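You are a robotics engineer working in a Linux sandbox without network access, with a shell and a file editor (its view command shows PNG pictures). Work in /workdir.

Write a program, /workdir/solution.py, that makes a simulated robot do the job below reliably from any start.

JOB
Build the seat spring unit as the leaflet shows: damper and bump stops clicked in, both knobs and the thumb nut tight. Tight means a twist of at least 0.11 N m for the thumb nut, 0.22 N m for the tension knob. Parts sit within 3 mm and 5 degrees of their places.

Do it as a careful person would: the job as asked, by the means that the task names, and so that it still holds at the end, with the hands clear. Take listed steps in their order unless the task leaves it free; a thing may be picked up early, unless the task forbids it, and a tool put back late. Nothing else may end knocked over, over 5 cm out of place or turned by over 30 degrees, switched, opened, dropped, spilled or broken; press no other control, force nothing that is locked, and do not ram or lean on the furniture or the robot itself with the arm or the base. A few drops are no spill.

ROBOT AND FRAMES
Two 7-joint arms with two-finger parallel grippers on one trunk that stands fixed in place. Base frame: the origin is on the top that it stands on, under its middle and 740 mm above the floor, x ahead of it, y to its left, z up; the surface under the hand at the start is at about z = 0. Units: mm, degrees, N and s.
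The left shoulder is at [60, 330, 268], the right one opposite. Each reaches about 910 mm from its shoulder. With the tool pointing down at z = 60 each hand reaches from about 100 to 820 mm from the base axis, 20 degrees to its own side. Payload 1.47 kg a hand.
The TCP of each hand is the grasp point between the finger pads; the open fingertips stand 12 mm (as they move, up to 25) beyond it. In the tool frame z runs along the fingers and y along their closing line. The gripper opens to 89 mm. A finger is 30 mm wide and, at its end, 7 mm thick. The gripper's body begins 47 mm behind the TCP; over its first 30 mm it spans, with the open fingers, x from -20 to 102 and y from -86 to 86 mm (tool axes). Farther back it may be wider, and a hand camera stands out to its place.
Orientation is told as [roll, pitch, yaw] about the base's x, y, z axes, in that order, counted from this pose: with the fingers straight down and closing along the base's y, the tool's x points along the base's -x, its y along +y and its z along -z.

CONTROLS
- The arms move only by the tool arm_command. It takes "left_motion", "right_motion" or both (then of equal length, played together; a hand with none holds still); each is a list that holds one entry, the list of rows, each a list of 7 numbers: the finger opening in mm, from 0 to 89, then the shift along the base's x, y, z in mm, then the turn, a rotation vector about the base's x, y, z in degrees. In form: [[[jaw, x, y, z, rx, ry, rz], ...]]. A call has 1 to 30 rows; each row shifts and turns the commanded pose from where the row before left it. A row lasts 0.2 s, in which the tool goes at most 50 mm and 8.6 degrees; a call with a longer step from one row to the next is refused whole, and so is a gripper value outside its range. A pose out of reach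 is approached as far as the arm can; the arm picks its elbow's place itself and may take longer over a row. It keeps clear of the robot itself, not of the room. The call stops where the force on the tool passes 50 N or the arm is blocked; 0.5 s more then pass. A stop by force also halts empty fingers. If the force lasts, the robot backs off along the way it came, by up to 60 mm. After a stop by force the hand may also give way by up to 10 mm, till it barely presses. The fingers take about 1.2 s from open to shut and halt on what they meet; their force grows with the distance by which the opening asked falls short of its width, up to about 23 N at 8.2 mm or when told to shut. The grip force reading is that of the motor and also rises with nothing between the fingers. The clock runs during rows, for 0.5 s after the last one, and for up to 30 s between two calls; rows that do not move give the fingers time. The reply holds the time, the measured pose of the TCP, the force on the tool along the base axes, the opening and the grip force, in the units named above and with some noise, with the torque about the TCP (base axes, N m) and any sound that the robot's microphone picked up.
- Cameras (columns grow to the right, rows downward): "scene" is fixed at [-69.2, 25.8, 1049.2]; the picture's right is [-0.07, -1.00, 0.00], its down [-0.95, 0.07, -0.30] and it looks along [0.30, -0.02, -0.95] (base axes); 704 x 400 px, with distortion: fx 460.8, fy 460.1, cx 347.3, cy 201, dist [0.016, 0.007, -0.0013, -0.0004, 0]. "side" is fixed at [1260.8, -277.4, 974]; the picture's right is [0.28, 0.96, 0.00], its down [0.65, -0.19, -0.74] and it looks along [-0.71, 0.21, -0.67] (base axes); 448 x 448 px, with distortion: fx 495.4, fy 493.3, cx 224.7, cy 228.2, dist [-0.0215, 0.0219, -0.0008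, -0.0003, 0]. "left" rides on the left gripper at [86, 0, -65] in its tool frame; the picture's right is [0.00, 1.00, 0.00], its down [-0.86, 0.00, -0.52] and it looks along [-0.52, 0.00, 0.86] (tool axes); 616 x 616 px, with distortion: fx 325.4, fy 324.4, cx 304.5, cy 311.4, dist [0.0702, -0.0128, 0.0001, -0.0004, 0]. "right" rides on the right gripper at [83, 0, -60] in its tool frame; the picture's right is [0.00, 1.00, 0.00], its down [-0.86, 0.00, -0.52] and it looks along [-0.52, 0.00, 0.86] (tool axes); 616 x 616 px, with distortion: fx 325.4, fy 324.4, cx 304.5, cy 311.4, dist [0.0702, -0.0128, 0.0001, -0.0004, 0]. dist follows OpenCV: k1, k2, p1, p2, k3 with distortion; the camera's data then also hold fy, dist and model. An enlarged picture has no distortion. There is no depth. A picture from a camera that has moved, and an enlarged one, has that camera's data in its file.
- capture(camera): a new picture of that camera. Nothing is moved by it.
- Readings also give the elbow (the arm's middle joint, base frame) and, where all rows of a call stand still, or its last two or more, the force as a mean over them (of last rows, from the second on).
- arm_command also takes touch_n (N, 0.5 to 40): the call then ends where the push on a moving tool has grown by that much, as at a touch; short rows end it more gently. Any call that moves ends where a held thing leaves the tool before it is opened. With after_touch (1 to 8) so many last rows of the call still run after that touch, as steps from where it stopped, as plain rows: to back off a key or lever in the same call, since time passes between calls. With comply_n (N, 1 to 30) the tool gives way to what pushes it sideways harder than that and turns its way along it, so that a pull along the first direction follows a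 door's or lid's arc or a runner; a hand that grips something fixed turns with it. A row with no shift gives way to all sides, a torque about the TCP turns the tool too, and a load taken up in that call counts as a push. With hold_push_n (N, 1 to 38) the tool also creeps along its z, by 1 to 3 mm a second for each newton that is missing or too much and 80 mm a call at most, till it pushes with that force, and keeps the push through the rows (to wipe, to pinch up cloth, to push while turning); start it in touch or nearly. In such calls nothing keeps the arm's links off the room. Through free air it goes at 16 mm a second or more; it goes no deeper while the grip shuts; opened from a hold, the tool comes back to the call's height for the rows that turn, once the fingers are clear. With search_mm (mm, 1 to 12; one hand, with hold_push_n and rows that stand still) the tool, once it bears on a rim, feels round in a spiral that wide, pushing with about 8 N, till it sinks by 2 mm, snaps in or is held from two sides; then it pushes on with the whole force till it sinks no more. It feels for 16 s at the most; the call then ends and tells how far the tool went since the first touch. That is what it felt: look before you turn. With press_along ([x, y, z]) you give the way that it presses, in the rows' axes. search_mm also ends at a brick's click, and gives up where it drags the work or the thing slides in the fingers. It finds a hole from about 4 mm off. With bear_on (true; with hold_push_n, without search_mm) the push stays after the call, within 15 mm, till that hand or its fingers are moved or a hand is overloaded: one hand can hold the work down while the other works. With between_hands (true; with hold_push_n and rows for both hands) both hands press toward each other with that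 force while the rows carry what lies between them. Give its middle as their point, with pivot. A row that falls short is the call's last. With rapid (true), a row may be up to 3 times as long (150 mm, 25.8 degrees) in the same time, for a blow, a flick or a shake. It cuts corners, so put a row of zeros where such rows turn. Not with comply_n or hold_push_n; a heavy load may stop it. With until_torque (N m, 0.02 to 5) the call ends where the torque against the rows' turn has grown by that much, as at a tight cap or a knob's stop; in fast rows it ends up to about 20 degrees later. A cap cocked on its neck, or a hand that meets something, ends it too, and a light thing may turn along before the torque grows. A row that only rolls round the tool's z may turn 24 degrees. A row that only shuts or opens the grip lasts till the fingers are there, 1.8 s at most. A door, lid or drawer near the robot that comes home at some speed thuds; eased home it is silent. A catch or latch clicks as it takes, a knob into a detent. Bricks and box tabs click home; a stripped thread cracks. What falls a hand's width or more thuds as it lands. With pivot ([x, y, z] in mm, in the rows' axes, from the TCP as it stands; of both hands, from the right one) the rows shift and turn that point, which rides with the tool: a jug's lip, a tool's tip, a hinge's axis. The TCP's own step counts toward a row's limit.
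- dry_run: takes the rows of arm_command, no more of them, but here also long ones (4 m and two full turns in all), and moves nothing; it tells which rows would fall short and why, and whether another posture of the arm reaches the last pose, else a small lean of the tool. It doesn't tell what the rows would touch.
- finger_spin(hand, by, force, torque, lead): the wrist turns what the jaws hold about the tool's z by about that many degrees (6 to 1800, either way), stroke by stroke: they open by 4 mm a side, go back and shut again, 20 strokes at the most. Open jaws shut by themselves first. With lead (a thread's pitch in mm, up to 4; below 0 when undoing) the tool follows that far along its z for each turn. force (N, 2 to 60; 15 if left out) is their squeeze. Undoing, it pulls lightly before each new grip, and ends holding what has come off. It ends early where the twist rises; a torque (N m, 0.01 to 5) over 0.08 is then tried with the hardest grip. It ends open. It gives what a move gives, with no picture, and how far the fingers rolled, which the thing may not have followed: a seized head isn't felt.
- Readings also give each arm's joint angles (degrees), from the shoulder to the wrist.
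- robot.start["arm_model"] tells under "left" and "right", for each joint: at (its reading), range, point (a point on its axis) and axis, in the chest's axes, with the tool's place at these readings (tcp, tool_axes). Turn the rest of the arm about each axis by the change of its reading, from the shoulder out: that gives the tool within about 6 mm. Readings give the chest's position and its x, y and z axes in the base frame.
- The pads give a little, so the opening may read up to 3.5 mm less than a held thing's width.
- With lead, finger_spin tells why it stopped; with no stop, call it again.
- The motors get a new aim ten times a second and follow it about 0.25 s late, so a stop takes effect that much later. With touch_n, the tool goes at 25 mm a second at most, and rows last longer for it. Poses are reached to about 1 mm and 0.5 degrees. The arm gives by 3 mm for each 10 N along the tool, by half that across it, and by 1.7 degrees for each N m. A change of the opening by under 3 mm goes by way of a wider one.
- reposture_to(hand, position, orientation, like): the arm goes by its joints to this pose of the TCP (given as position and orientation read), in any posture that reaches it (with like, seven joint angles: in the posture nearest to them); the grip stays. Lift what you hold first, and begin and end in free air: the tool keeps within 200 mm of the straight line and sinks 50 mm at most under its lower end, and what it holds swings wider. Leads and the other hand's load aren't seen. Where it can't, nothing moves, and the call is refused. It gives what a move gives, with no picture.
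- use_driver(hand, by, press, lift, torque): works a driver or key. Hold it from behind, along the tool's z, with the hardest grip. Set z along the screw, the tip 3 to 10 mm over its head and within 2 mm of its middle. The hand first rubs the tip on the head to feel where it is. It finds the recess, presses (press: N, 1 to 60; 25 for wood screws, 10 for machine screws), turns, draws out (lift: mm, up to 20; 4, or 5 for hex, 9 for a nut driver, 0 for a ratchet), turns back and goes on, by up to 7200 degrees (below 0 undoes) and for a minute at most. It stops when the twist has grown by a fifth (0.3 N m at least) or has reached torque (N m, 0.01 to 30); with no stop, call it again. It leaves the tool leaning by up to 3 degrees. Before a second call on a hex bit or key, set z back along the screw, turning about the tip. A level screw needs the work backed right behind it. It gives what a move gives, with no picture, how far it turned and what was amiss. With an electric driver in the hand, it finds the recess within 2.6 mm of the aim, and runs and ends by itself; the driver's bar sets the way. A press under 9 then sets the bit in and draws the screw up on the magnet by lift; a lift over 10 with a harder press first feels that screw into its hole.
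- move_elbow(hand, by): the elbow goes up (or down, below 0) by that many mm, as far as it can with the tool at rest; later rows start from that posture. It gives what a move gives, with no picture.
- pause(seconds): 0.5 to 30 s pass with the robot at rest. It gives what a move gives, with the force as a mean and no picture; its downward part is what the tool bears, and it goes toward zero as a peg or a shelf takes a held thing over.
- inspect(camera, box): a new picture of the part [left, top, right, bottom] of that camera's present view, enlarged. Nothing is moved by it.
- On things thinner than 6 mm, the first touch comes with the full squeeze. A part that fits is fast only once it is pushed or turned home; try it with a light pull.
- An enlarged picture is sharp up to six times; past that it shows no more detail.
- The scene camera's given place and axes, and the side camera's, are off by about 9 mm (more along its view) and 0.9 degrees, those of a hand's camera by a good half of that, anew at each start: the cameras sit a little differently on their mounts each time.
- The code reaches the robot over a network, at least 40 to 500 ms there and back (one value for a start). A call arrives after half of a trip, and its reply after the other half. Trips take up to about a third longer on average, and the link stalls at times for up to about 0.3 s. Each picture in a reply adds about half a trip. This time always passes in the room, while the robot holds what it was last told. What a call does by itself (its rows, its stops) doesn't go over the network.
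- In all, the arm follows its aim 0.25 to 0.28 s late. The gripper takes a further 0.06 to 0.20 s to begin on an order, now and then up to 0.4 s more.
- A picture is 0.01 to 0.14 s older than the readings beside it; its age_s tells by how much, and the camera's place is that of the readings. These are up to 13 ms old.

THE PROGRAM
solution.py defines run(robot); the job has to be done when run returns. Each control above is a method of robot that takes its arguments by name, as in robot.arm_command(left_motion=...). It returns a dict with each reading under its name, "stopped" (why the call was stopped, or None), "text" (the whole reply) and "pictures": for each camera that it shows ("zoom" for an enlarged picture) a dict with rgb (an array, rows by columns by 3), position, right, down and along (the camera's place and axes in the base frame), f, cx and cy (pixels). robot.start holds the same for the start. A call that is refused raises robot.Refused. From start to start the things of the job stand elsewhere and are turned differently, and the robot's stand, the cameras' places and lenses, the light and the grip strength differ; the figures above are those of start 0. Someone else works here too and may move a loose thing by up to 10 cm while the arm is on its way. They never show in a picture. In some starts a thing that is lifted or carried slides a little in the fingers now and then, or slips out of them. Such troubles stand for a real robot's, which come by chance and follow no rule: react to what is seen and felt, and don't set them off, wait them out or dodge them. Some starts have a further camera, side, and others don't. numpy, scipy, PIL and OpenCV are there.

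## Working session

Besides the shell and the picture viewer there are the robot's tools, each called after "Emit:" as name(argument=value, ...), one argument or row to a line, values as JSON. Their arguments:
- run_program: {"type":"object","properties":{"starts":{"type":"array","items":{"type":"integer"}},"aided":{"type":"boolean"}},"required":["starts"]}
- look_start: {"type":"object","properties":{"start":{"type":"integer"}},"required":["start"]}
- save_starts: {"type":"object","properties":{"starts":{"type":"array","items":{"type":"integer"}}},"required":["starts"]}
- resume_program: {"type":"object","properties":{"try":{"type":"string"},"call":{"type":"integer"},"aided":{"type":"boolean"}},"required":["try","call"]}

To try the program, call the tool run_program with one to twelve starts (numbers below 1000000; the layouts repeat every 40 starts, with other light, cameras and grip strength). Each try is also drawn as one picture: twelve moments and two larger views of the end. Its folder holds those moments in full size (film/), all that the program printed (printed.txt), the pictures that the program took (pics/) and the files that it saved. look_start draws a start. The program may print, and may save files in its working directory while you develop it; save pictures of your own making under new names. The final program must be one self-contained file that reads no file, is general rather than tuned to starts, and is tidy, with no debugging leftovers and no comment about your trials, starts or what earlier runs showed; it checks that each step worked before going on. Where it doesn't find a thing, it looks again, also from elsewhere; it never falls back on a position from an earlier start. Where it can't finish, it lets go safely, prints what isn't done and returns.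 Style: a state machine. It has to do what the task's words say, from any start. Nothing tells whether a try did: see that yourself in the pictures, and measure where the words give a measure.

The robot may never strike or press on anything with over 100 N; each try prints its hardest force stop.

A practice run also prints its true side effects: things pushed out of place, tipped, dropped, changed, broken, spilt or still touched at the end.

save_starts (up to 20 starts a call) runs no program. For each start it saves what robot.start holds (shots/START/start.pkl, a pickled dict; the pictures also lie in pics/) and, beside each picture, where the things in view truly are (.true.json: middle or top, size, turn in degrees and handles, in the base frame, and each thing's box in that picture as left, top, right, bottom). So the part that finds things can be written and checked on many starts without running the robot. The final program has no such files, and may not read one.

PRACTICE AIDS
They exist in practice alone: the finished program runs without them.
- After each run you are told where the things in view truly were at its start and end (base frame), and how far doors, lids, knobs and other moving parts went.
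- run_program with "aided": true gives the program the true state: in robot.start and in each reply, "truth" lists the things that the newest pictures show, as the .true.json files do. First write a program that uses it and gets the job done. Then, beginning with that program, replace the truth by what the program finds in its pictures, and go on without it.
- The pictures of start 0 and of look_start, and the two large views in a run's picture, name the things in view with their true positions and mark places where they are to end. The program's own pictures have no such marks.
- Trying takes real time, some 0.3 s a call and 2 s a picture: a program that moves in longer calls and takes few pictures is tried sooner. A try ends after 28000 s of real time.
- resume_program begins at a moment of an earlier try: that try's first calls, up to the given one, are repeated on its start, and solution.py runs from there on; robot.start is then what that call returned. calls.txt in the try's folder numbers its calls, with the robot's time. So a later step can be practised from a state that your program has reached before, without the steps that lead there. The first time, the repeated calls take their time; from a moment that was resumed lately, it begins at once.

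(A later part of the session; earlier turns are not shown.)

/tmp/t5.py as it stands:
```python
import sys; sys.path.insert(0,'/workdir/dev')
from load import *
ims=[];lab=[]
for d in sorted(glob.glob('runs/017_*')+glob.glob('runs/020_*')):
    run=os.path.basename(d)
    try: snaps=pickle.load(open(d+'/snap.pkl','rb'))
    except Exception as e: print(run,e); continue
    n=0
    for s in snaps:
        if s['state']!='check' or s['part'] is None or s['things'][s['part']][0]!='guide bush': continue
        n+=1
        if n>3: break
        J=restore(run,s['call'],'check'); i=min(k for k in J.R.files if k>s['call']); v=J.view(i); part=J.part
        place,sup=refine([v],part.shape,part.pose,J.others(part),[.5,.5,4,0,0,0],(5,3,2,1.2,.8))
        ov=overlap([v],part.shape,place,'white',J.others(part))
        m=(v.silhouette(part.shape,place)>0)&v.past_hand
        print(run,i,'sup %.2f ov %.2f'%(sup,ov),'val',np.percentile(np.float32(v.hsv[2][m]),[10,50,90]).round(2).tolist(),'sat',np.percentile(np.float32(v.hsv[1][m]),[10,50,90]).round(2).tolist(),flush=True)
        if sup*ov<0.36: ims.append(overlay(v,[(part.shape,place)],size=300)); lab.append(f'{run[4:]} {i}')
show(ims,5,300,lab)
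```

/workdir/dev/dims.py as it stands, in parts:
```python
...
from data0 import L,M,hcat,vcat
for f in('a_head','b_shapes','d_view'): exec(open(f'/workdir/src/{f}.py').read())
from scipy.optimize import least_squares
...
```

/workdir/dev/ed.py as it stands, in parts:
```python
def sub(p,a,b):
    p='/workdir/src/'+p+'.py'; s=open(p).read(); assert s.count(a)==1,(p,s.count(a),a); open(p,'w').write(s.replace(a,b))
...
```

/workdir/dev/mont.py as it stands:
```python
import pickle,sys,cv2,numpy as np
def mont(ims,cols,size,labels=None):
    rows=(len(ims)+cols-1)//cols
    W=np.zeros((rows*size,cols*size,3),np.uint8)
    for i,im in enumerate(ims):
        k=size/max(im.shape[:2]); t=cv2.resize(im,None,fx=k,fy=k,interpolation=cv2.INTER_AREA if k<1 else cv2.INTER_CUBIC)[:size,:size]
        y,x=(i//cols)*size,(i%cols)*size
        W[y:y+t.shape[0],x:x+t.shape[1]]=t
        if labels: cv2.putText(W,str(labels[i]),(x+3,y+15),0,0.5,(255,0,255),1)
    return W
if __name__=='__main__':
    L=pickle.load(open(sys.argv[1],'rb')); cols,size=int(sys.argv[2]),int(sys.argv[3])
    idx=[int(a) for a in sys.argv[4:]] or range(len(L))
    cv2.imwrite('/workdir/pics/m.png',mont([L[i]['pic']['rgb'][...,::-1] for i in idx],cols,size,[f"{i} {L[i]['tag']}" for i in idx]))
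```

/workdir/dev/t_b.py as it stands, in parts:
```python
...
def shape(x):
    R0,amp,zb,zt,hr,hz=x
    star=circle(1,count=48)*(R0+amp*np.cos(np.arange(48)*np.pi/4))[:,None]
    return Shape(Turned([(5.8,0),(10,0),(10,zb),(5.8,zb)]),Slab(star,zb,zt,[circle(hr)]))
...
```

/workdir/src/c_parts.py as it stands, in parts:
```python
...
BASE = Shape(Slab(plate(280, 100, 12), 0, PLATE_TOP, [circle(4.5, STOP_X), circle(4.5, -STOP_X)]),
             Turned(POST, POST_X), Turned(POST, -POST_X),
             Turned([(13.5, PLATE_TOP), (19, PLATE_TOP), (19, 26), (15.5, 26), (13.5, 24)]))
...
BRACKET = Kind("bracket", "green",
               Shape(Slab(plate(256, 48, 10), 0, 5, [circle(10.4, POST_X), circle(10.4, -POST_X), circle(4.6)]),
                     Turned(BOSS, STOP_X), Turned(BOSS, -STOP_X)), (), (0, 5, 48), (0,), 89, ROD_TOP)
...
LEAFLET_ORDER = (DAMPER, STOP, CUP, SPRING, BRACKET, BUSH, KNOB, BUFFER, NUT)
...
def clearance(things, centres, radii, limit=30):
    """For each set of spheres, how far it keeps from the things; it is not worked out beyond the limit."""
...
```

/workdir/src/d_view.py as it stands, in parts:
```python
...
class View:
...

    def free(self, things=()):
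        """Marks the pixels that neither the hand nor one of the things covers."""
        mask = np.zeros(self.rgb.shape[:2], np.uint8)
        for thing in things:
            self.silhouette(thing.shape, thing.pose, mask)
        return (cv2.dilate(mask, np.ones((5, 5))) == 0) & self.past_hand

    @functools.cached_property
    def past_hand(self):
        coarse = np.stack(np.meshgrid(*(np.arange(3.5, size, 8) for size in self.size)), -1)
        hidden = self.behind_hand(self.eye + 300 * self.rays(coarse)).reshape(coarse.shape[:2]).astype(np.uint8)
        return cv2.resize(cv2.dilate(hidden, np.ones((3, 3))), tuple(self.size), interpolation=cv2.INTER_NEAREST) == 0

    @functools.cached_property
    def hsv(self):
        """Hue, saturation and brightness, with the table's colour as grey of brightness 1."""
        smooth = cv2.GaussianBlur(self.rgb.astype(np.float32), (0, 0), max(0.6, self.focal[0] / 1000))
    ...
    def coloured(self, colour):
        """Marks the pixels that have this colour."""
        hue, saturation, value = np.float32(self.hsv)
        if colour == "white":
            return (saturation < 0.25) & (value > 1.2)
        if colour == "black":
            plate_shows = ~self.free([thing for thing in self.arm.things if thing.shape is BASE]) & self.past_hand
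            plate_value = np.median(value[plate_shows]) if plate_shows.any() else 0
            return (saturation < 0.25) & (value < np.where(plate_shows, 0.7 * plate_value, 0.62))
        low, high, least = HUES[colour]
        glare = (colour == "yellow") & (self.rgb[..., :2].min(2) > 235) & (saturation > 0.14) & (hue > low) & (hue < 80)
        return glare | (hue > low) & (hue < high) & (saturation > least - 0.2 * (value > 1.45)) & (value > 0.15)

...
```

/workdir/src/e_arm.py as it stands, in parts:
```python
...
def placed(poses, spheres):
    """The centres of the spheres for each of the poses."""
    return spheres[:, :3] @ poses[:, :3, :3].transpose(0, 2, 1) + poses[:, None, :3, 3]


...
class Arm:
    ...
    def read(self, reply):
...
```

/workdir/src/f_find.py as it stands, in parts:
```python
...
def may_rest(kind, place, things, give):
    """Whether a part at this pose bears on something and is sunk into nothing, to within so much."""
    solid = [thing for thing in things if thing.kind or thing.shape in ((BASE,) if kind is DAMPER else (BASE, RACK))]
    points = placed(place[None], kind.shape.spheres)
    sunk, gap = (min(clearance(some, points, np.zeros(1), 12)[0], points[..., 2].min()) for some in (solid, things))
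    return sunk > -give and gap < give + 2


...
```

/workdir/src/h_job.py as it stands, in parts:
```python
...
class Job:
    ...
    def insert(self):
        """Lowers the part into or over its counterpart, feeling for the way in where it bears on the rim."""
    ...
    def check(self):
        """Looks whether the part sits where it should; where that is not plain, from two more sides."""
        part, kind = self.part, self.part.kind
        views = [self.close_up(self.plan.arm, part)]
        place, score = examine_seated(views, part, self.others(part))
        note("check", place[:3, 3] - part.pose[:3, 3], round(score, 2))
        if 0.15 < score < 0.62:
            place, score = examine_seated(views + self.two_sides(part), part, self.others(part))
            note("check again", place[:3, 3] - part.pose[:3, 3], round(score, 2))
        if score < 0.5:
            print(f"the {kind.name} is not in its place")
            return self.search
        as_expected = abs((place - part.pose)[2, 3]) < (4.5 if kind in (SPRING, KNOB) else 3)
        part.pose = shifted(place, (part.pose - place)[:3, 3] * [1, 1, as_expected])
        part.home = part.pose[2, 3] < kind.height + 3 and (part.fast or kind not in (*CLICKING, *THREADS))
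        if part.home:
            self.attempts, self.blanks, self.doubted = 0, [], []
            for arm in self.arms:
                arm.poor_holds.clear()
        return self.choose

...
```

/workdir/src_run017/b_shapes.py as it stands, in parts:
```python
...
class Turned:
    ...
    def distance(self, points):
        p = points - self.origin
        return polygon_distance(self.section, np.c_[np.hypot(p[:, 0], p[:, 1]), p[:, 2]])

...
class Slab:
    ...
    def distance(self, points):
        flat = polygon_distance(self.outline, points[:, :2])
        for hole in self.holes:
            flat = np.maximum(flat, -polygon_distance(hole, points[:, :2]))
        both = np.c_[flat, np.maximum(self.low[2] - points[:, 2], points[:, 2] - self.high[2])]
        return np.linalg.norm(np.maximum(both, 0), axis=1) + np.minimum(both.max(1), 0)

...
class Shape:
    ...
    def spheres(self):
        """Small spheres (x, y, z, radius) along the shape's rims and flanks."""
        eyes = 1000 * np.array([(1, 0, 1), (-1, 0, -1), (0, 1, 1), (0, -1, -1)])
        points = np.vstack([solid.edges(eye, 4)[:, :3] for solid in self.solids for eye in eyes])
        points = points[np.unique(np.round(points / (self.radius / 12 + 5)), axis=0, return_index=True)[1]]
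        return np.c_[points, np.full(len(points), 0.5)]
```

```bash
cd /workdir; cat src/e_arm.py
```

```text
# ---------------------------------------------------------------- the arms

WIDE = 89


def finger_tip(width):
    """How far the fingertips stand beyond the TCP at this opening."""
    return np.sqrt(55 ** 2 - (width / 2 - 9.5) ** 2) - 30


def finger_spheres(width):
    """Spheres (x, y, z, radius) that fill the fingers, in the tool's frame."""
    tip, half = finger_tip(width), width / 2
    one = [(x, half + 3.5, tip - back, 3.5) for x in (-12, -6, 0, 6, 12) for back in (3.5, 8.5)]
    one += [(x, half + 7, tip - back, 7) for x in (-9, 0, 9) for back in (17, 26, 35)]
    return np.r_[one, np.multiply(one, [1, -1, 1, 1])]


def hand_spheres(width):
    """Spheres that fill the hand behind the fingers."""
    knuckle = [np.interp(width, (0, 45, WIDE), column) for column in ((53, 73, 88), (-38, -51, -70))]
    link = np.linspace((width / 2 + 11, finger_tip(width) - 44), np.subtract(knuckle, (12, 0)), 3)
    link = np.r_[link, np.linspace(link[-1], (40, -100), 3)[1:]]
    spheres = [(x, side * y, z, 12) for x in (-6, 6) for side in (-1, 1) for y, z in link]
    spheres += [(0, y, -57, 10) for y in (-28, -14, 0, 14, 28)]
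    spheres += [(x, y, -52, 6) for x in (-16, 16) for y in range(-32, 33, 8)]
    spheres += [(0, y, z, r) for y in (-24, 0, 24) for z, r in ((-80, 26), (-110, 31), (-140, 36))]
    spheres += [(0, 0, -175, 44), (-44, 0, -95, 19), (-44, 0, -112, 19)]
    return np.array(spheres)


def placed(poses, spheres):
    """The centres of the spheres for each of the poses."""
    return spheres[:, :3] @ poses[:, :3, :3].transpose(0, 2, 1) + poses[:, None, :3, 3]


class Chain:
    """The kinematics of one arm, worked out for many postures at once; joint angles are in radians."""

    def __init__(self, model, chest, side):
        self.side, self.rest, self.limits = side, np.radians(model["at"]), np.radians(model["range"])
        self.points, self.axes = apply(chest, model["point"]), unit(np.array(model["axis"])) @ chest[:3, :3].T
        self.tool = chest @ frame(model["tcp"], model["tool_axes"])
        self.shoulder, self.crosses = self.points[1], np.cross(np.eye(3), self.axes[:, None])

    def forward(self, joints):
        """The tool's poses, and a point and the axis of each joint."""
        frames, points, axes = np.tile(np.eye(4), (len(joints), 1, 1)), [], []
        angles = (joints - self.rest).T[..., None, None]
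        for point, axis, cross, angle in zip(self.points, self.axes, self.crosses, angles):
            points.append(frames[:, :3, :3] @ point + frames[:, :3, 3])
            axes.append(frames[:, :3, :3] @ axis)
            frames[:, :3, :3] = frames[:, :3, :3] @ (
                np.eye(3) + np.sin(angle) * cross + (1 - np.cos(angle)) * (cross @ cross))
            frames[:, :3, 3] = points[-1] - frames[:, :3, :3] @ point
        return frames @ self.tool, np.stack(points, 1), np.stack(axes, 1)

    def tool_at(self, posture):
        return self.forward(posture[None])[0][0]

    def solve(self, poses, seed=None):
        """Postures with the elbow up for the tool poses, and whether each is reached with room to spare."""
        if seed is None:
            out = poses[:, :3, 3] - 200 * poses[:, :3, 2] - self.shoulder
            azimuth = np.arctan2(out[:, 1], out[:, 0])
            yaw = np.arctan2(-poses[:, 1, 0] - poses[:, 0, 1], poses[:, 1, 1] - poses[:, 0, 0])
            seed = np.tile(np.radians([0, 0, 0, 110, 0, 70, 0.0]), (len(poses), 1))
            seed[:, 0] = -self.side * azimuth
            seed[:, 6] = wrap(self.side * (yaw - azimuth) - np.pi, 2 * np.pi)
        joints = np.array(np.broadcast_to(seed, (len(poses), 7)))
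        miss, busy = np.zeros(len(poses)), np.arange(len(poses))
        for _ in range(25):
            tools, points, axes = self.forward(joints[busy])
            turn = Rotation.from_matrix(poses[busy, :3, :3] @ tools[:, :3, :3].transpose(0, 2, 1)).as_rotvec()
            error = np.c_[(poses[busy, :3, 3] - tools[:, :3, 3]) / 300, turn, -0.03 * joints[busy, 2]]
            slopes = np.concatenate([np.cross(axes, tools[:, None, :3, 3] - points) / 300, axes,
                                     np.zeros((len(busy), 7, 1)) + 0.03 * np.eye(7)[:, 2:3]], 2)
            step = np.linalg.solve(slopes @ slopes.transpose(0, 2, 1) + 2e-4 * np.eye(7), slopes @ error[..., None])
            size = abs(step).max(1)
            joints[busy] = np.clip(joints[busy] + step[..., 0] * np.minimum(1, 0.4 / (size + 1e-9)), *self.limits.T)
            miss[busy] = 300 * np.linalg.norm(error[:, :6], axis=1)
            busy = busy[size[:, 0] > 1e-3]
            if not len(busy):
                break
        return joints, (miss < 1) & (self.spare(joints) > 8) & (self.stretch(joints) < 647.5)

    def spare(self, joints):
        """How many degrees the nearest joint is from the end of its range; those of the elbow count double."""
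        left = np.minimum(joints - self.limits[:, 0], self.limits[:, 1] - joints)
        return np.degrees(left * [1, 1, 1, 2, 1, 1, 1]).min(1)

    def stretch(self, joints):
        """The distance of the wrist from the shoulder."""
        return np.linalg.norm(self.forward(joints)[1][:, 5] - self.shoulder, axis=1)

    def spheres(self, joints):
        """The centres and radii of spheres that fill the arm from the elbow to the hand."""
        tools, points, axes = self.forward(joints)
        elbow, wrist, flange = points[:, 3], points[:, 5], tools[:, :3, 3] - 225 * tools[:, :3, 2]
        forearm = [elbow + share * (wrist - elbow) for share in (0.25, 0.5, 0.75)]
        return np.stack([elbow, *forearm, wrist, flange], 1), np.array([75, 70, 62, 62, 66, 52.0])


class Arm:
    """One arm with its hand and camera. It moves clear of the things that it is told of."""

    def __init__(self, robot, name, things):
        start = robot.start
        chest = frame(start["chest position"], start["chest axes"])
        self.robot, self.name, self.things, self.side = robot, name, things, 1 if name == "left" else -1
        self.chain = Chain(start["arm_model"][name], chest, self.side)
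        self.column = Thing("arm's foot", COLUMN, pose(self.chain.shoulder * [1, 1, 0]))
        things.append(self.column)
        self.other, self.load, self.hold, self.jaw, self.clicked = None, None, None, WIDE, False
        self.read(start)
        picture = start["pictures"][name]
        camera = frame(picture["position"], [picture[axis] for axis in ("right", "down", "along")])
        self.aim, self.mount, self.white = self.pose, inverse(self.pose) @ camera, np.ones(3)
        self.parked, self.keep_out, self.barred, self.poor_holds = False, self.outline(), [], []
        self.ground = None  # the outline of the part of the table on which the things stood at first

    def read(self, reply):
        roll, pitch, yaw = reply[f"{self.name}_orientation"]
        self.pose = tool_pose(reply[f"{self.name}_position"], yaw, pitch, roll)
        self.joints = np.radians(reply[f"{self.name}_joint angles"])
        self.width, self.text, self.stopped = reply[f"{self.name}_width"], reply["text"], reply["stopped"]
        heard = str(reply.get("heard"))
        self.clicked = (self.clicked or "snap" in heard) and "pop" not in heard
        if self.load:
            self.load.pose = self.pose @ self.hold

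    def call(self, control, **arguments):
        try:
            self.read(getattr(self.robot, control)(**arguments))
        except self.robot.Refused as refusal:
            raise Declined(f"{control} was refused: {refusal}") from refusal
        if self.load and (self.width < 8 or "left the tool" in str(self.stopped)):
            self.load = None
            raise Slipped("the part slipped out of the fingers")

    # Moving

    def rows(self, goal, step=40, turn=7):
        """Rows that take the aim straight to the goal."""
        shift, rotation = goal[:3, 3] - self.aim[:3, 3], turn_between(self.aim, goal)
        count = int(np.ceil(max(np.linalg.norm(shift) / step, np.linalg.norm(rotation) / turn, 1e-6)))
        return [[float(self.jaw), *(shift / count).tolist(), *(rotation / count).tolist()]] * count

    def still(self, count):
        return [[float(self.jaw)] + [0.0] * 6] * count

    def play(self, rows, **options):
        """Plays the rows; tells whether they all ran."""
        for first in range(0, len(rows), 30):
            self.call("arm_command", **{f"{self.name}_motion": [rows[first:first + 30]]}, **options)
            if self.stopped:
                break
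        return not self.stopped

    def glide(self, goal, step=40, **options):
        """Goes straight to the goal; tells whether it got there without a stop."""
        arrived = self.play(self.rows(goal, step) + self.still(1), **options)
        near = np.linalg.norm(goal[:3, 3] - self.pose[:3, 3]) < 4
        if arrived and not near and "out of reach" in self.text:
            self.barred.append(self.joints)
            arrived = False
        self.aim = goal if arrived and near else self.pose
        return arrived

    def settle(self, axes=(1, 1, 0)):
        """Makes up for what the tool, or its load, is off its aim; the arm takes its aims in whole millimetres."""
        point = self.hold[:3, 3] if self.load else np.zeros(3)
        for _ in range(2):
            miss = np.clip(apply(self.aim, point) - apply(self.pose, point), -6, 6) * axes
            if abs(miss).max() > 0.7:
                self.play([[float(self.jaw), *np.round(miss).tolist(), 0.0, 0.0, 0.0]] + self.still(2))

    def lift(self, by, step=40, **options):
        """Goes straight up, or down; tells whether it got there without a stop."""
        return self.glide(shifted(self.aim, (self.pose[2, 3] + by - self.aim[2, 3]) * Z), step, **options)

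    def feels_hold(self):
        """Whether the load stays where it is against a light pull."""
        self.lift(0)
        return not self.lift(4, 1, touch_n=4)

    def grip(self, jaw):
        if jaw != self.jaw:
            self.jaw = jaw
            self.play(self.still(2))

    def hand(self, jaw):
        """Spheres that fill the whole hand with its camera, with a margin behind the fingers."""
        camera = apply(self.mount, -13 * Z)
        stalk = np.c_[np.linspace(camera, (36, 0, -128), 4), (23, 14, 14, 14)]
        return np.r_[finger_spheres(jaw), np.r_[hand_spheres(jaw), stalk] + (0, 0, 0, 2)]

    def lowest(self, tools, jaw):
        """The height of the hand's lowest point for each of the tool poses."""
        hand = self.hand(jaw)
        return (placed(tools, hand)[..., 2] - hand[:, 3]).min(1)

    def room(self, joints, jaw, things=None, limit=30):
        """For each posture, how far the arm and the hand keep from the things and from the other arm."""
        things = [thing for thing in (self.things if things is None else things) if thing is not self.load]
        tools, hand = self.chain.forward(joints)[0], self.hand(jaw)
        centres, (links, girths) = placed(tools, hand), self.chain.spheres(joints)
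        gap = np.minimum(clearance(things, centres, hand[:, 3], limit),
                         clearance([thing for thing in things if thing is not self.column], links, girths, limit))
        gap = np.minimum(gap, (links[..., 2] - girths).min(1))
        gap = np.minimum(gap, (flat_distance(links, POLE.middle) - girths).min(1) - 68)
        for arm in (self, self.other):
            gap = np.minimum(gap, (flat_distance(centres, arm.chain.shoulder) - hand[:, 3]).min(1) - 78)
        centres, radii = np.concatenate([centres, links], 1), np.r_[hand[:, 3], girths]
        for centre, radius in zip(*self.other.keep_out):
            gap = np.minimum(gap, (np.linalg.norm(centres - centre, axis=2) - radii).min(1) - radius)
        return gap

    def outline(self):
        """A few spheres round this arm as it stands, with the margin that the robot keeps from itself."""
        centres, radii = self.chain.spheres(self.joints[None])
        more = [(centres[0, 0] + self.chain.shoulder) / 2, *apply(self.pose, [(0, 0, -30), (25, 0, -110)])]
        foot = self.chain.shoulder - np.outer((0, 60, 120), Z)
        return np.r_[centres[0], more, foot], np.r_[radii, 80, 70, 95, 100, 100, 100] + 25

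    def raised(self, joints, height):
        """A posture near the given one with the TCP at least this high, or None."""
        tool = self.chain.tool_at(joints)
        if tool[2, 3] >= height:
            return joints
        out = (tool[:3, 3] - self.chain.shoulder) * [1, 1, 0]
        pulls = (0, -60, -120, -180) if np.linalg.norm(out) > 260 else (120, 180, 60, 0)
        tries = np.array([shifted(tool, pull * unit(out) + (height - tool[2, 3]) * Z) for pull in pulls])
        postures, fine = self.chain.solve(tries, joints)
        return postures[fine.argmax()] if fine.any() else None

    def margins(self, joints):
        """For each posture, how far the arm and its load keep from everything, and how high they are."""
        gap, tools = self.room(joints, self.jaw), self.chain.forward(joints)[0]
        low = self.lowest(tools, self.jaw)
        if self.load:
            points = placed(tools @ self.hold, self.load.shape.spheres)
            gap = np.minimum(gap, clearance([t for t in self.things if t is not self.load], points, np.ones(1)))
            low = np.minimum(low, points[..., 2].min(1))
        return gap, low

    def passable(self, path, margin):
        """Whether the postures keep so far from everything, and high, but for the two ends."""
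        steps = np.linalg.norm(np.diff(placed(self.chain.forward(path)[0], 80 * np.eye(3)), axis=0), axis=2).max(1)
        gone = np.r_[0, np.cumsum(steps)]

        def enough(values, slope, plenty):
            ramp = np.minimum(values[0] + slope * gone, values[-1] + slope * (gone[-1] - gone))
            return (values >= np.minimum(ramp - 10 * slope - 1, plenty)).all()

        gap, low = self.margins(path)
        return enough(gap, 0.15, margin) and enough(low, 0.3, 90)

    def sidesteps(self, joints):
        """Postures near the given one that have the most room round them."""
        steps = [(*aside, up) for far in (50, 120) for aside in circle(far, count=8) for up in (0, 50, 130)]
        tool = self.chain.tool_at(joints)
        postures, fine = self.chain.solve(np.array([shifted(tool, step) for step in steps]), joints)
        room = np.min([self.margins(joints + share * (postures - joints))[0] for share in (0.2, 0.4, 0.7, 1)], 0)
        return postures[fine][np.argsort(-room[fine])[:8]]

    def ways(self, goal):
        """Gives lists of postures by which the arm might get to the goal posture, the lowest and plainest first."""
        lifted = [[self.raised(end, height) for end in (self.joints, goal)] for height in (0, 170, 230, 300, 370, 430)]
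        lifted = [pair for pair in lifted if pair[0] is not None and pair[1] is not None]
        yield from lifted
        detours, fine = self.chain.solve(np.array([self.around(azimuth, reach, 400) for azimuth in (0, -30, 35)
                                                   for reach in (420, 300)]))
        for detour, (first, last) in itertools.product(detours[fine], lifted):
            yield first, np.r_[detour[:6], (first[6] + last[6]) / 2], last
        for detour in detours[fine][:4:2]:
            for first in self.sidesteps(self.joints):
                yield first, np.r_[detour[:6], first[6]], lifted[-1][1]
            for last in self.sidesteps(goal):
                yield lifted[-1][0], np.r_[detour[:6], last[6]], last

    def route(self, goal, margin=22):
        """Postures that lead to the goal posture and keep so far from everything, or None."""
        for way in self.ways(goal):
            hops, path = [], []
            for a, b in itertools.pairwise([self.joints, *way, goal]):
                sweep = np.degrees(abs(b - a) * [1, 1, 1, 1, 0.6, 0.6, 0.4]).max()
                hops += list(np.linspace(a, b, int(np.ceil(sweep / 70)) + 1)[1:])
                path += list(np.linspace(a, b, int(sweep / 1.5) + 2))
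            if self.passable(np.array(path), margin):
                return hops
        return None

    def swing(self, goal, joints=None):
        """Goes to the goal through free air, once the other arm is out of the way."""
        self.other.park()
        self.travel(goal, joints)

    def travel(self, goal, joints=None):
        if joints is None:
            (joints,), (fine,) = self.chain.solve(goal[None])
            if not fine:
                raise Declined(f"out of the {self.name} arm's reach")
        hops = self.route(joints)
        hops = self.route(joints, 8) if hops is None else hops
        if hops is None:
            self.barred.append(joints)
            raise Declined(f"no free way for the {self.name} arm")
        self.parked = False
        for k, hop in enumerate(hops):
            self.hop(goal if k == len(hops) - 1 else self.chain.tool_at(hop), hop)

    def hop(self, tool, joints):
        """Goes to the posture by the joints; where the robot declines that, in a straight line if that is free."""
        angles = Rotation.from_matrix(tool[:3, :3] * [-1, 1, -1]).as_euler("xyz", degrees=True)
        try:
            self.call("reposture_to", hand=self.name, position=tool[:3, 3].tolist(), orientation=angles.tolist(),
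                      like=np.degrees(joints).tolist())
            self.aim = self.pose if self.stopped else tool
        except Declined:
            note("declined", tool[:3, 3], np.degrees(joints))
            self.barred.append(joints)
            shares = np.linspace(0, 1, 40)
            line = np.array([blend(self.pose, tool, share) for share in shares])
            postures, fine = self.chain.solve(line, self.joints + shares[:, None] * (joints - self.joints))
            if not (fine[1:].all() and self.passable(postures, 10) and self.glide(tool) and self.aim is tool):
                raise
        if self.stopped:
            raise Trouble(f"the {self.name} arm was stopped: {self.stopped}")

    def around(self, azimuth, reach, height, pitch=0.0):
        """A tool pose told from the shoulder, with the azimuth counted toward the arm's own side."""
        place = self.chain.shoulder * [1, 1, 0] + apply(pose(turn=self.side * azimuth * Z), [reach, 0, height])
        return tool_pose(place, self.side * (azimuth + 90), pitch)

    def park(self):
        """Takes the arm out of the other one's way."""
        if not self.parked:
            self.travel(self.around(75, 420, 520))
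            self.parked, self.keep_out = True, self.outline()

    def strain(self, joints):
        """A cost for postures near the end of a joint's range or of the arm's reach, or near the robot's own body."""
        cost = np.maximum(40 - self.chain.spare(joints), 0) / 20 + np.maximum(self.chain.stretch(joints) - 615, 0) / 15
        links, girths = self.chain.spheres(joints)
        hand = self.hand(0)[-16:]
        centres = np.concatenate([links, placed(self.chain.forward(joints)[0], hand)], 1)
        for axis, least in ((self.other.chain.shoulder, 160), (POLE.middle, 85)):
            gaps = flat_distance(centres, axis) - np.r_[girths, hand[:, 3]]
            cost += np.maximum(least - gaps.min(1), 0) / 5
        for barred in self.barred:
            cost += np.maximum(12 - np.degrees(abs(joints - barred)[:, :4]).max(1), 0)
        return cost

    def distrust(self, hold):
        """A cost for holds like those with which this arm has just had trouble."""
        changes = [abs(hold - poor) for poor in self.poor_holds]
        return sum(2 * (change[:3, :3].max() < 0.2) + (change.max() < 2) for change in changes)

    def ease(self, tools):
        """The least strain with which the arm gets to one of the tool poses."""
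        joints, fine = self.chain.solve(tools)
        return self.strain(joints)[fine].min(initial=np.inf)

    # Looking

    def viewpoint(self, point, distance, screens, yaw=None):
        """A free pose that sees the point past the screens, with its posture and its cost; or None."""
        tries = np.array(list(itertools.product(range(0, 360, 20), (-30, -15, 0, 15, 30, 45), (1, 1.3, 1.7))))
        tools = np.array([tool_pose((0, 0, 0), turn, lean) for turn, lean, _ in tries])
        cameras = tools @ self.mount
        eyes = point - cameras[:, :3, 2] * distance * tries[:, 2:]
        tools[:, :3, 3] = eyes - cameras[:, :3, 3]
        joints, fine = self.chain.solve(tools)
        cost = self.strain(joints) + abs(tries[:, 1]) / 20 + 3 * (tries[:, 2] - 1)
        cost += abs(joints - self.joints).sum(1) / 4 if yaw is None else abs(wrap(tries[:, 0] - yaw)) / 25
        fine &= (self.room(joints, self.jaw) > 25) & (self.lowest(tools, self.jaw) > 125) & (tools[:, 0, 3] > 60)
        queue = sorted((cost[k], k, False) for k in np.flatnonzero(fine))
        ring = point + np.c_[circle(12, count=6), np.zeros(6)]
        while queue:
            total, k, weighed = heapq.heappop(queue)
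            if not weighed:
                hidden = np.any([thing.hides(ring, eyes[k]) for thing in screens], 0).mean()
                heapq.heappush(queue, (total + 12 * hidden, k, True))
            elif self.route(joints[k]) is not None:
                return tools[k], joints[k], total
        return None

    def look(self, point=None, size=None):
        """A picture from the hand's camera; with a point, an enlarged one of so many mm round it."""
        if point is None:
            picture = self.robot.capture(camera=self.name)["pictures"][self.name]
        else:
            whole = self.robot.start["pictures"][self.name]
            local = apply(inverse(self.pose @ self.mount), point)
            middle = local[:2] / local[2] * whole["f"] + [whole["cx"], whole["cy"]]
            width = len(whole["rgb"])
            half = np.clip(size / 2 / local[2] * whole["f"], width / 12, width / 2)
            middle = np.clip(middle, half, width - half)
            box = np.round(np.r_[middle - half, middle + half]).astype(int).tolist()
            picture = self.robot.inspect(camera=self.name, box=box)["pictures"]["zoom"]
        return View(picture, self)
```

```bash
cd /workdir; cat src/g_plan.py
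```

```text
# ---------------------------------------------------------------- planning how to hold a part

GAP = 12  # how much wider than a part the fingers stand while they pass it
LEANS = either_way(4, 8, 16, 24, 30, 38, 45, 52, 60, 70, 90, 120, 135, 150)
CUP_RIM, KNOB_LOBES, BOSS_BAND = (0, 5, 50), (12, 22, 43.3), (5, 24, 17.6)  # further bands that the fingers may take
DROPS = {CUP: (0, 12, 24, 30, 36, 42, 48), SPRING: (0, 10, 20)}  # how far a part may be left to slide down its post


@dataclass
class Pinch:
    """A way to hold a part: the part's pose in the tool's frame, the opening, and how poor a hold it is."""
    hold: np.ndarray
    width: float
    cost: float
    slack: float = 2.0  # how far short of it the fingers may stop and still get a grip
    roll: float = 0.0  # how far the closing fingers tip the part over, for a hand that cannot stand level

    @property
    def before(self):
        """The part's pose in the tool's frame before the fingers close."""
        return pose(turn=self.roll * self.hold[:3, 0]) @ self.hold


@dataclass
class Station:
    """Where the hand takes or leaves a part, how high above that it hovers first, and in which posture."""
    tool: np.ndarray
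    rise: float
    joints: np.ndarray
    drop: float
    cost: float


@dataclass
class Plan:
    arm: Arm
    pinch: Pinch
    pick: Station
    place: Station
    seat: float  # None where the part is only set down elsewhere on the table

    @property
    def cost(self):
        own = self.pinch.cost + self.pick.cost + self.place.cost
        return own + 0.3 * self.arm.parked + self.arm.distrust(self.pinch.hold)


def only_pads_touch(kind, pinch):
    part = [Thing(kind.name, kind.shape, pinch.hold)]
    tests = [(finger_spheres(pinch.width + gap), 0.8) for gap in (GAP, 3)] + [(hand_spheres(pinch.width), 2.5)]
    return all(clearance(part, spheres[None, :, :3], spheres[:, 3])[0] > least for spheres, least in tests)


def round_pinches(band, floor, leans=LEANS):
    """Holds on a round band, with the hand leaning about the closing line; the fingers end above the floor."""
    low, high, width = band
    tip, found = finger_tip(width), []
    for lean, depth in itertools.product(leans, (2, 4, 6, 8, 10, 13, 16)):
        middle = high - 2 if abs(lean) < 40 else low + 2 if abs(lean) > 140 else (low + high) / 2
        for aside in either_way(6, 11) if lean else (0,):
            tool = pose(middle * Z, (180 + lean) * Y) @ pose([aside, 0, depth - tip])
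            line = apply(inverse(tool), np.arange(low + 0.25, high, 0.5)[:, None] * Z)
            line = line[(abs(line[:, 0]) < 14) & (line[:, 2] < tip - 1.5)]
            if len(line) >= 10 and (abs(lean) > 40 or apply(tool, tip * Z)[2] > floor):
                bite = tip - line[:, 2].min()
                cost = min(abs(lean), 60) / 12 + max(14 - len(line) / 2, 0) / 5 + max(8 - bite, 0) / 4 + abs(aside) / 16
                found.append(Pinch(inverse(tool), width, cost))
    return found


def bracket_pinches():
    """Holds across the bracket with the hand leaning along it, and holds on a boss with the hand leaning across it."""
    found = []
    for along, lean, bite in itertools.product(either_way(8, 16, 24), either_way(5, 10), (15, 11, 8, 4.9)):
        depth = bite - 2.5 - 15 * np.sin(np.radians(abs(lean)))
        tool = pose([along, 0, 2.5], (180 + lean) * Y) @ pose((depth - finger_tip(48)) * Z)
        found.append(Pinch(inverse(tool), 48, abs(along) / 8 + abs(lean) / 4 + (15 - bite) / 6, max(bite - 4.5, 2)))
    for lean, turn in itertools.product(either_way(8, 16, 24, 30, 38, 45), (90, 65, 115)):
        for pinch in round_pinches(BOSS_BAND, 5, [lean]):
            for boss in (STOP_X, -STOP_X):
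                hold = pinch.hold @ inverse(pose(boss * X, turn * Z))
                found.append(Pinch(hold, pinch.width, 6 + 2 * pinch.cost + abs(turn - 90) / 15))
    return found


@functools.cache
def families(kind):
    """The holds on this kind of part, best first, in groups that have the hand turned in the same way."""
    floor = kind.band[0] - 3 * (kind in THREADS)
    found = bracket_pinches() if kind is BRACKET else round_pinches(kind.band, floor)
    if kind is CUP:
        found += [Pinch(pinch.hold, pinch.width, pinch.cost + 3) for pinch in round_pinches(CUP_RIM, -9)]
    if kind is KNOB:
        found += [Pinch(pinch.hold @ pose(turn=30 * Z), pinch.width, pinch.cost + 4)
                  for pinch in round_pinches(KNOB_LOBES, floor)]
    if kind is SPRING:
        found += [Pinch(pinch.hold @ pose(turn=twist * Z), pinch.width, pinch.cost + 12, roll=roll)
                  for pinch in found if pinch.cost < 3.5 for roll in (15, -15) for twist in (0, 5, -5)]
    groups = {}
    for pinch in sorted(found, key=lambda pinch: pinch.cost):
        group = groups.setdefault((pinch.width, pinch.roll, *np.round(pinch.hold[:3, :3], 2).flat), [])
        if all(np.linalg.norm(pinch.hold - other.hold) > 2.9 for other in group) and only_pads_touch(kind, pinch):
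            group.append(pinch)
    return [group for group in groups.values() if group]


def promising(arms, kind, *targets):
    """Gives (least cost, hold, arm), cheapest first, for holds with which an arm gets to one pose of each target."""
    queue = [(group[0].cost, n, group, arm) for n, (group, arm) in enumerate(itertools.product(families(kind), arms))]
    heapq.heapify(queue)
    serial = itertools.count(len(queue))
    while queue:
        cost, _, entry, arm = heapq.heappop(queue)
        if isinstance(entry, Pinch):
            yield cost, entry, arm
            continue
        extra = 0.3 * arm.parked
        for places in targets:
            tools = upright_tools(places, entry[0]) if extra < np.inf else ()
            extra += arm.ease(pose(20 * Z) @ tools) if len(tools) else np.inf
        for pinch in entry if extra < np.inf else ():
            heapq.heappush(queue, (pinch.cost + extra, next(serial), pinch, arm))


def upright_tools(places, pinch):
    """Those tool poses for the part at the places in which the fingers close level and do not point up."""
    tools = places @ inverse(pinch.hold)
    return tools[(abs(tools[:, 2, 1]) < 0.27) & (tools[:, 2, 2] < 0.05)]


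def spins(kind, place, free):
    """The part's pose turned about its own axis in all the ways that look the same to the fingers."""
    step = 180 if kind is BRACKET else 60 if kind is KNOB and not free else 15
    if step == 15 and np.linalg.norm(place[2, :2]) > 0.1:
        place = place @ pose(turn=bearing(place[2]) * Z)
    ends = [place] + [place @ pose(kind.shape.high[2] * Z, 180 * Y)] * (kind in (SPRING, BUFFER) and not free)
    return np.array([end @ pose(turn=angle * Z) for end in ends for angle in range(0, 360, step)])


def station(arm, part, pinch, places, rise, drops=(0,), beside=()):
    """The best tool pose that has the part at one of the places and can be reached from straight above, or None.

    The hand hovers higher by the rise. It may come close to the things beside the place.
    """
    tools, opening, best = upright_tools(places, pinch), pinch.width + GAP, None
    hand, highest = arm.hand(opening), pose(drops[-1] * Z) @ tools
    tools = tools[(np.minimum(arm.lowest(highest, opening), arm.lowest(highest, pinch.width)) > 0)]
    things = [thing for thing in arm.things if thing is not part]
    if len(tools):
        tools = tools[clearance(things, placed(pose(drops[-1] * Z) @ tools, hand), hand[:, 3], 1) > 0.8]
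    if not len(tools):
        return None
    joints, fine = arm.chain.solve(pose(rise * Z) @ tools)
    tools, joints = tools[fine], joints[fine]
    if not len(tools):
        return None
    lifts = np.unique(np.r_[drops, rise * np.array([0, 0.1, 0.22, 0.36, 0.55, 0.75, 1])])
    ladder = np.concatenate([pose(lift * Z) @ tools for lift in lifts])
    postures, fine = arm.chain.solve(ladder, np.tile(joints, (len(lifts), 1)))
    far = np.where(fine, arm.room(postures, opening, [thing for thing in things if thing not in beside]), -1)
    near = np.minimum(far, arm.room(postures, opening, [thing for thing in things if thing in beside], 8))
    far, near = far.reshape(len(lifts), -1), near.reshape(len(lifts), -1)
    strain = arm.strain(postures).reshape(len(lifts), -1).max(0)
    for drop in drops:
        free, touching = far[lifts >= drop].min(0), near[lifts >= drop].min(0) < (3 if drop else 0.8)
        cost = np.where(touching | (free < 1.5), np.inf, strain + 12 / np.maximum(free, 1) + drop / 30)
        cost += np.maximum(8 - near[lifts >= drop + 12].min(0, initial=8), 0) / 4
        cost += np.maximum(3 - near[lifts >= drop].min(0), 0) * (2 if part.kind in CLICKING else 0.5)
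        k = cost.argmin()
        if cost[k] < (best.cost if best else np.inf):
            best = Station(tools[k], rise, joints[k], drop, cost[k])
    return best


def assembly(things):
    return [thing for thing in things if thing.shape is BASE or thing.seat is not None]


def pick_station(arm, part, pinch, places=None):
    places = (spins(part.kind, part.pose, False) if places is None else places) @ inverse(pinch.before) @ pinch.hold
    if part.seat is not None:
        rise = 25 if part.kind in THREADS else max(POST_TOP + 12 - part.pose[2, 3], 45)
        return station(arm, part, pinch, places, rise, beside=assembly(arm.things))
    beside = [thing for thing in arm.things if thing.shape is {DAMPER: RACK, BRACKET: REST}.get(part.kind)]
    rise = 35 if pinch.roll else max(100 - part.top, 80)
    return station(arm, part, pinch, places, rise, beside=beside)


def on_seat(kind, base, seat):
    return spins(kind, base.pose @ pose([seat, 0, kind.height]), True)


def seat_station(arm, part, pinch, places):
    kind = part.kind
    return station(arm, part, pinch, places, POST_TOP + 12 - kind.height, DROPS.get(kind, (0,)), assembly(arm.things))


def cheaper(*plans):
    return min((plan for plan in plans if plan), key=lambda plan: plan.cost, default=None)


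def plan_mounting(arms, part, base, seats, limit):
    """The best way to take the part straight to one of the seats, if it may cost less than the limit; or None."""
    kind, best = part.kind, None
    targets = spins(kind, part.pose, False), np.concatenate([on_seat(kind, base, seat) for seat in seats])
    for least, pinch, arm in promising(arms, kind, *targets):
        if least + 1 >= (min(best.cost, limit) if best else limit):
            break
        pick = pick_station(arm, part, pinch)
        for seat in seats if pick else ():
            place = seat_station(arm, part, pinch, on_seat(kind, base, seat))
            best = cheaper(best, place and Plan(arm, pinch, pick, place, seat))
    return best


def plan_regrip(arms, part):
    """The best way to take hold again of a part that is on its post or in its hole, or None."""
    kind, best = part.kind, None
    for least, pinch, arm in promising(arms, kind, spins(kind, part.pose, False)):
        if best and least + 1 >= best.cost:
            break
        slant = angle_between(pinch.hold[:3, 2], -Z) * (kind in THREADS)
        pick = slant < 5 and pick_station(arm, part, pinch)
        if pick and kind in THREADS:
            pick.cost += slant / 2
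            best = cheaper(best, Plan(arm, pinch, pick, pick, part.seat))
        elif pick:
            home = shifted(pick.tool @ pinch.hold, (kind.height - part.pose[2, 3]) * Z)
            place = seat_station(arm, part, pinch, home[None])
            best = cheaper(best, place and Plan(arm, pinch, pick, place, part.seat))
    return best


def spot_costs(arms, spots, things):
    """How poor these places on the table are for the arms to take a part from: cramped, or hard to reach."""
    spots = spots * [1, 1, 0]
    gaps = np.min([clearance(things, spots[:, None] + height * Z, np.zeros(1), 90) for height in (10, 90, 170)], 0)
    reach = np.min([abs(flat_distance(spots, arm.chain.shoulder) - 450) for arm in arms], 0)
    outside = np.maximum(polygon_distance(arms[0].ground, spots[:, :2]), 0)
    return (90 - gaps) / 20 + np.maximum(40 - gaps, 0) / 10 + np.maximum(reach - 130, 0) / 30 + outside / 10


def table_station(arm, part, pinch, takers):
    """The best way to set the part down on the table where one of the takers gets at it well, or None."""
    kind, others, best = part.kind, [thing for thing in arm.things if thing is not part], None
    spots = GRID[::10, ::10].reshape(-1, 2)
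    spots = np.c_[spots, np.zeros(len(spots))][polygon_distance(arm.ground, spots) < 0]
    costs = 0.75 * spot_costs(takers, spots, others) + 0.25 * spot_costs([arm], spots, others)
    costs += np.linalg.norm(spots - part.middle, axis=1) / 500
    ways = [(0, 3.0 * (kind is STOP))] + [(tilt, 2.0 + tilt / 15) for tilt in (25, 50) if kind is CUP]
    ways += [(tilt, 4.0 + tilt / 20 + 20 * (tilt > part.tilt + 25)) for tilt in kind.tilts
             if tilt < part.tilt + 25 or arm.load]
    for k, (tilt, extra) in itertools.product(np.argsort(costs)[:12 if kind is BRACKET else 3], ways):
        if best and costs[k] + extra + 1 > best.cost:
            continue
        headings = range(0, 360, 30) if tilt % 180 else range(0, 180, 15) if kind is BRACKET else (0,)
        places = np.array([resting(kind, spots[k], tilt, heading) for heading in headings])
        places = places[clearance(others, placed(places, kind.shape.spheres), np.ones(1)) > 15]
        place = len(places) and station(arm, part, pinch, np.concatenate([spins(kind, p, True) for p in places]), 100)
        if place:
            place.cost += costs[k] + extra
            best = cheaper(best, place)
    return best


def plan_relay(arms, part, base, seats):
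    """The best way to set the part down where, and how, it can be taken for mounting; or None."""
    plain, best = families(part.kind)[0][0], None
    takers = [arm for arm in arms
              if any(seat_station(arm, part, plain, on_seat(part.kind, base, seat)) for seat in seats)] or arms
    for least, pinch, arm in promising(arms, part.kind, spins(part.kind, part.pose, False)):
        if best and least + min(best.place.cost, 5) + 1 > best.cost:
            break
        pick = pick_station(arm, part, pinch)
        place = pick and table_station(arm, part, pinch, takers)
        best = cheaper(best, place and Plan(arm, pinch, pick, place, None))
    return best


def make_plan(arms, part, base, seats):
    """The best way to mount the part or, where that is poor, to get it to a better place first; or None."""
    direct = plan_mounting(arms, part, base, seats, 8)
    if direct and direct.cost < 8:
        return direct
    relay = plan_relay(arms, part, base, seats)
    direct = plan_mounting(arms, part, base, seats, relay.cost + 4 if relay else np.inf)
    return relay if relay and (not direct or relay.cost + 4 < direct.cost) else direct


def pushes(arms, part, others):
    """Gives (cost, way, length) for the ways in which the part is free to slide."""
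    lengths = np.arange(0, 101, 10)
    for way in apply(pose(turn=bearing(part.pose[:, 2]) * Z), np.c_[circle(1, count=16), np.zeros(16)]):
        slides = np.array([shifted(part.pose, length * way + 3 * Z) for length in lengths])
        gaps = clearance(others, placed(slides, part.shape.spheres), np.zeros(1), 3)
        free = lengths[np.logical_and.accumulate(gaps > min(gaps[0], 0) - 4)][3:]
        if len(free):
            costs = spot_costs(arms, part.middle + free[:, None] * way, others) + free / 50
            yield costs.min(), way, free[costs.argmin()]


def plan_push(arm, part, tool, way, length, cost):
    """The plan to push the part so far along the way, with the shut fingers in line with this pose; or None."""
    others, hand = [thing for thing in arm.things if thing is not part], arm.hand(0)
    starts = np.array([shifted(tool, -back * way) for back in range(12, 120, 3)])
    start = starts[np.argmax(clearance([part], placed(starts, hand), hand[:, 3], 5) > 4)]
    end, rise = shifted(start, (length + 4) * way), max(170 - tool[2, 3], 40)
    down, up = (np.linspace(at, shifted(at, rise * Z), 9) for at in (start, end))
    path = np.r_[down[::-1], np.linspace(start, end, 12), up]
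    if min(clearance(others, placed(path, hand), hand[:, 3], 2).min(), arm.lowest(path, 0).min()) < 1.5:
        return None
    joints, fine = arm.chain.solve(path)
    if not fine.all() or abs(np.diff(joints, axis=0)).max() > 0.5:
        return None
    if min(arm.room(joints[:9], 0).min(), arm.room(joints, 0, others).min()) < 1.5:
        return None
    stations = [Station(at, rise, joints[0], 0, arm.strain(joints).max() / 2) for at in (start, end)]
    return Plan(arm, Pinch(inverse(start) @ part.pose, 0, cost), *stations, None)


def plan_nudge(arms, part):
    """The best way to push the part to where it has more room, or None."""
    others, best, tries = [thing for thing in arms[0].things if thing is not part], None, []
    floor, core = placed(part.pose[None], part.shape.spheres)[..., 2].min(), apply(part.pose, part.kind.core)
    leans = [(pitch, 0) for pitch in either_way(18, 35, 55)] + [(0, roll) for roll in (25, -25, 50, -50)]
    for (cost, way, length), yaw, lean in itertools.product(pushes(arms, part, others), range(0, 360, 30), leans):
        tool = tool_pose((0, 0, 0), bearing(way) + yaw, *lean)
        lowest = placed(tool[None], finger_spheres(0))[..., 2].min() - 3.5
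        tool = shifted(tool, np.r_[(core - apply(tool, (finger_tip(0) - 4) * Z))[:2], floor + 3 - lowest])
        for aside in either_way(6, 12) if yaw % 180 == 90 else (0,):  # a finger's flat also pushes off centre
            extra = np.hypot(*lean) / 25 + abs(aside) / 6
            tries.append((cost + extra, shifted(tool, aside * np.cross(way, Z)), way, length))
    for (cost, *push), arm in itertools.product(sorted(tries, key=lambda entry: entry[0]), arms):
        if best and cost + 2 > best.cost:
            break
        best = cheaper(best, plan_push(arm, part, *push, cost))
    return best
```

```bash
cd /workdir; cp -r src src_run020; cat dev/ed.py; python - <<'E'
exec(open('dev/ed.py').read())
sub('d_view','''        if colour == "white":
            return (saturation < 0.25) & (value > 1.2)
        if colour == "black":
            plate_shows = ~self.free([thing for thing in self.arm.things if thing.shape is BASE]) & self.past_hand
''','''        if colour == "white":  # in the hand's shadow it is grey, which stands out only against the green bracket
            return (saturation < 0.25) & (value > np.where(self.covered(BRACKET.shape), 0.5, 1.2))
        if colour == "black":
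            plate_shows = self.covered(BASE)
''')
sub('d_view','''    @functools.cached_property
    def past_hand(self):''','''    def covered(self, shape):
        """Marks the pixels that the known things of this shape cover."""
        return ~self.free([thing for thing in self.arm.things if thing.shape is shape]) & self.past_hand

    @functools.cached_property
    def past_hand(self):''')
sub('b_shapes','''        return np.c_[points, np.full(len(points), 0.5)]
''','''        return np.c_[points, np.full(len(points), 0.5)]

    @functools.cached_property
    def filling(self):
        """Spheres (x, y, z, radius) in the shape's thick places, and points along its rims and flanks."""
        grid = np.stack(np.meshgrid(*np.linspace(self.low, self.high, 8).T), -1).reshape(-1, 3)
        depth = -self.distance(grid, 1)
        return np.r_[np.c_[grid, depth][depth > 2], self.spheres * [1, 1, 1, 0]]
''')
sub('f_find','''    points = placed(place[None], kind.shape.spheres)
    sunk, gap = (min(clearance(some, points, np.zeros(1), 12)[0], points[..., 2].min()) for some in (solid, things))
''','''    points, radii = placed(place[None], kind.shape.filling), kind.shape.filling[:, 3]
    sunk, gap = (min(clearance(some, points, radii, 12)[0], points[..., 2].min()) for some in (solid, things))
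''')
sub('h_job','if 0.15 < score < 0.62:','if score < 0.62:')
E
export OMP_NUM_THREADS=1; python /tmp/t5.py | cut -c1-36 | awk '{printf "%s %s %s %s | ", $1,$2,$4,$6} END {print ""}'
python - <<'E'
import sys; sys.path.insert(0,'/workdir/dev')
from load import *
for k in LEAFLET_ORDER: print(k.name,len(k.shape.spheres),len(k.shape.filling),k.shape.filling[:,3].max().round(1))
E
```

```text
def sub(p,a,b):
    p='/workdir/src/'+p+'.py'; s=open(p).read(); assert s.count(a)==1,(p,s.count(a),a); open(p,'w').write(s.replace(a,b))
def cut(p,a,b,new):
    p='/workdir/src/'+p+'.py'; s=open(p).read(); i=s.index(a); j=s.index(b,i) if b else len(s); open(p,'w').write(s[:i]+new+s[j:])
017_start10 304 0.85 1.00 | 017_start10 326 0.83 1.00 | 017_start12 294 0.87 1.00 | 017_start12 311 0.91 1.00 | 017_start16 264 0.89 1.00 | 017_start16 292 0.84 1.00 | 017_start21 263 0.87 1.00 | 017_start21 283 0.86 1.00 | 017_start22 277 0.89 1.00 | 017_start22 304 0.91 1.00 | 017_start23 275 0.86 1.00 | 017_start23 347 0.84 1.00 | 017_start25 237 0.85 1.00 | 017_start25 252 0.81 1.00 | 017_start27 264 0.85 1.00 | 017_start27 285 0.88 1.00 | 017_start28 258 0.86 1.00 | 017_start28 276 0.96 1.00 | 017_start29 343 0.82 1.00 | 017_start29 416 0.87 1.00 | 020_start0 266 0.86 1.00 | 020_start0 282 0.88 1.00 | 020_start1 402 0.85 1.00 | 020_start1 423 0.83 1.00 | 020_start20 258 0.93 1.00 | 020_start20 285 0.26 0.00 | 020_start20 356 0.91 1.00 | 020_start31 263 0.78 1.00 | 020_start31 284 0.83 1.00 | 020_start32 244 0.84 1.00 | 020_start32 264 0.87 1.00 | 020_start33 280 0.88 1.00 | 020_start33 303 0.92 1.00 | 020_start34 310 0.89 1.00 | 020_start34 330 0.87 1.00 | 020_start36 248 0.87 1.00 | 020_start36 267 0.84 1.00 | 020_start38 270 0.87 1.00 | 020_start38 286 0.83 1.00 | 020_start39 295 0.86 1.00 | 020_start39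 310 0.89 1.00 | 020_start39 562 0.70 1.00 | 
damper 57 157 10.4
bump stop 50 174 9.6
spring cup 92 160 3.7
spring 68 116 2.3
bracket 77 77 0.0
guide bush 56 100 4.1
tension knob 72 100 4.6
rubber buffer 54 134 3.9
thumb nut 46 126 4.1
```

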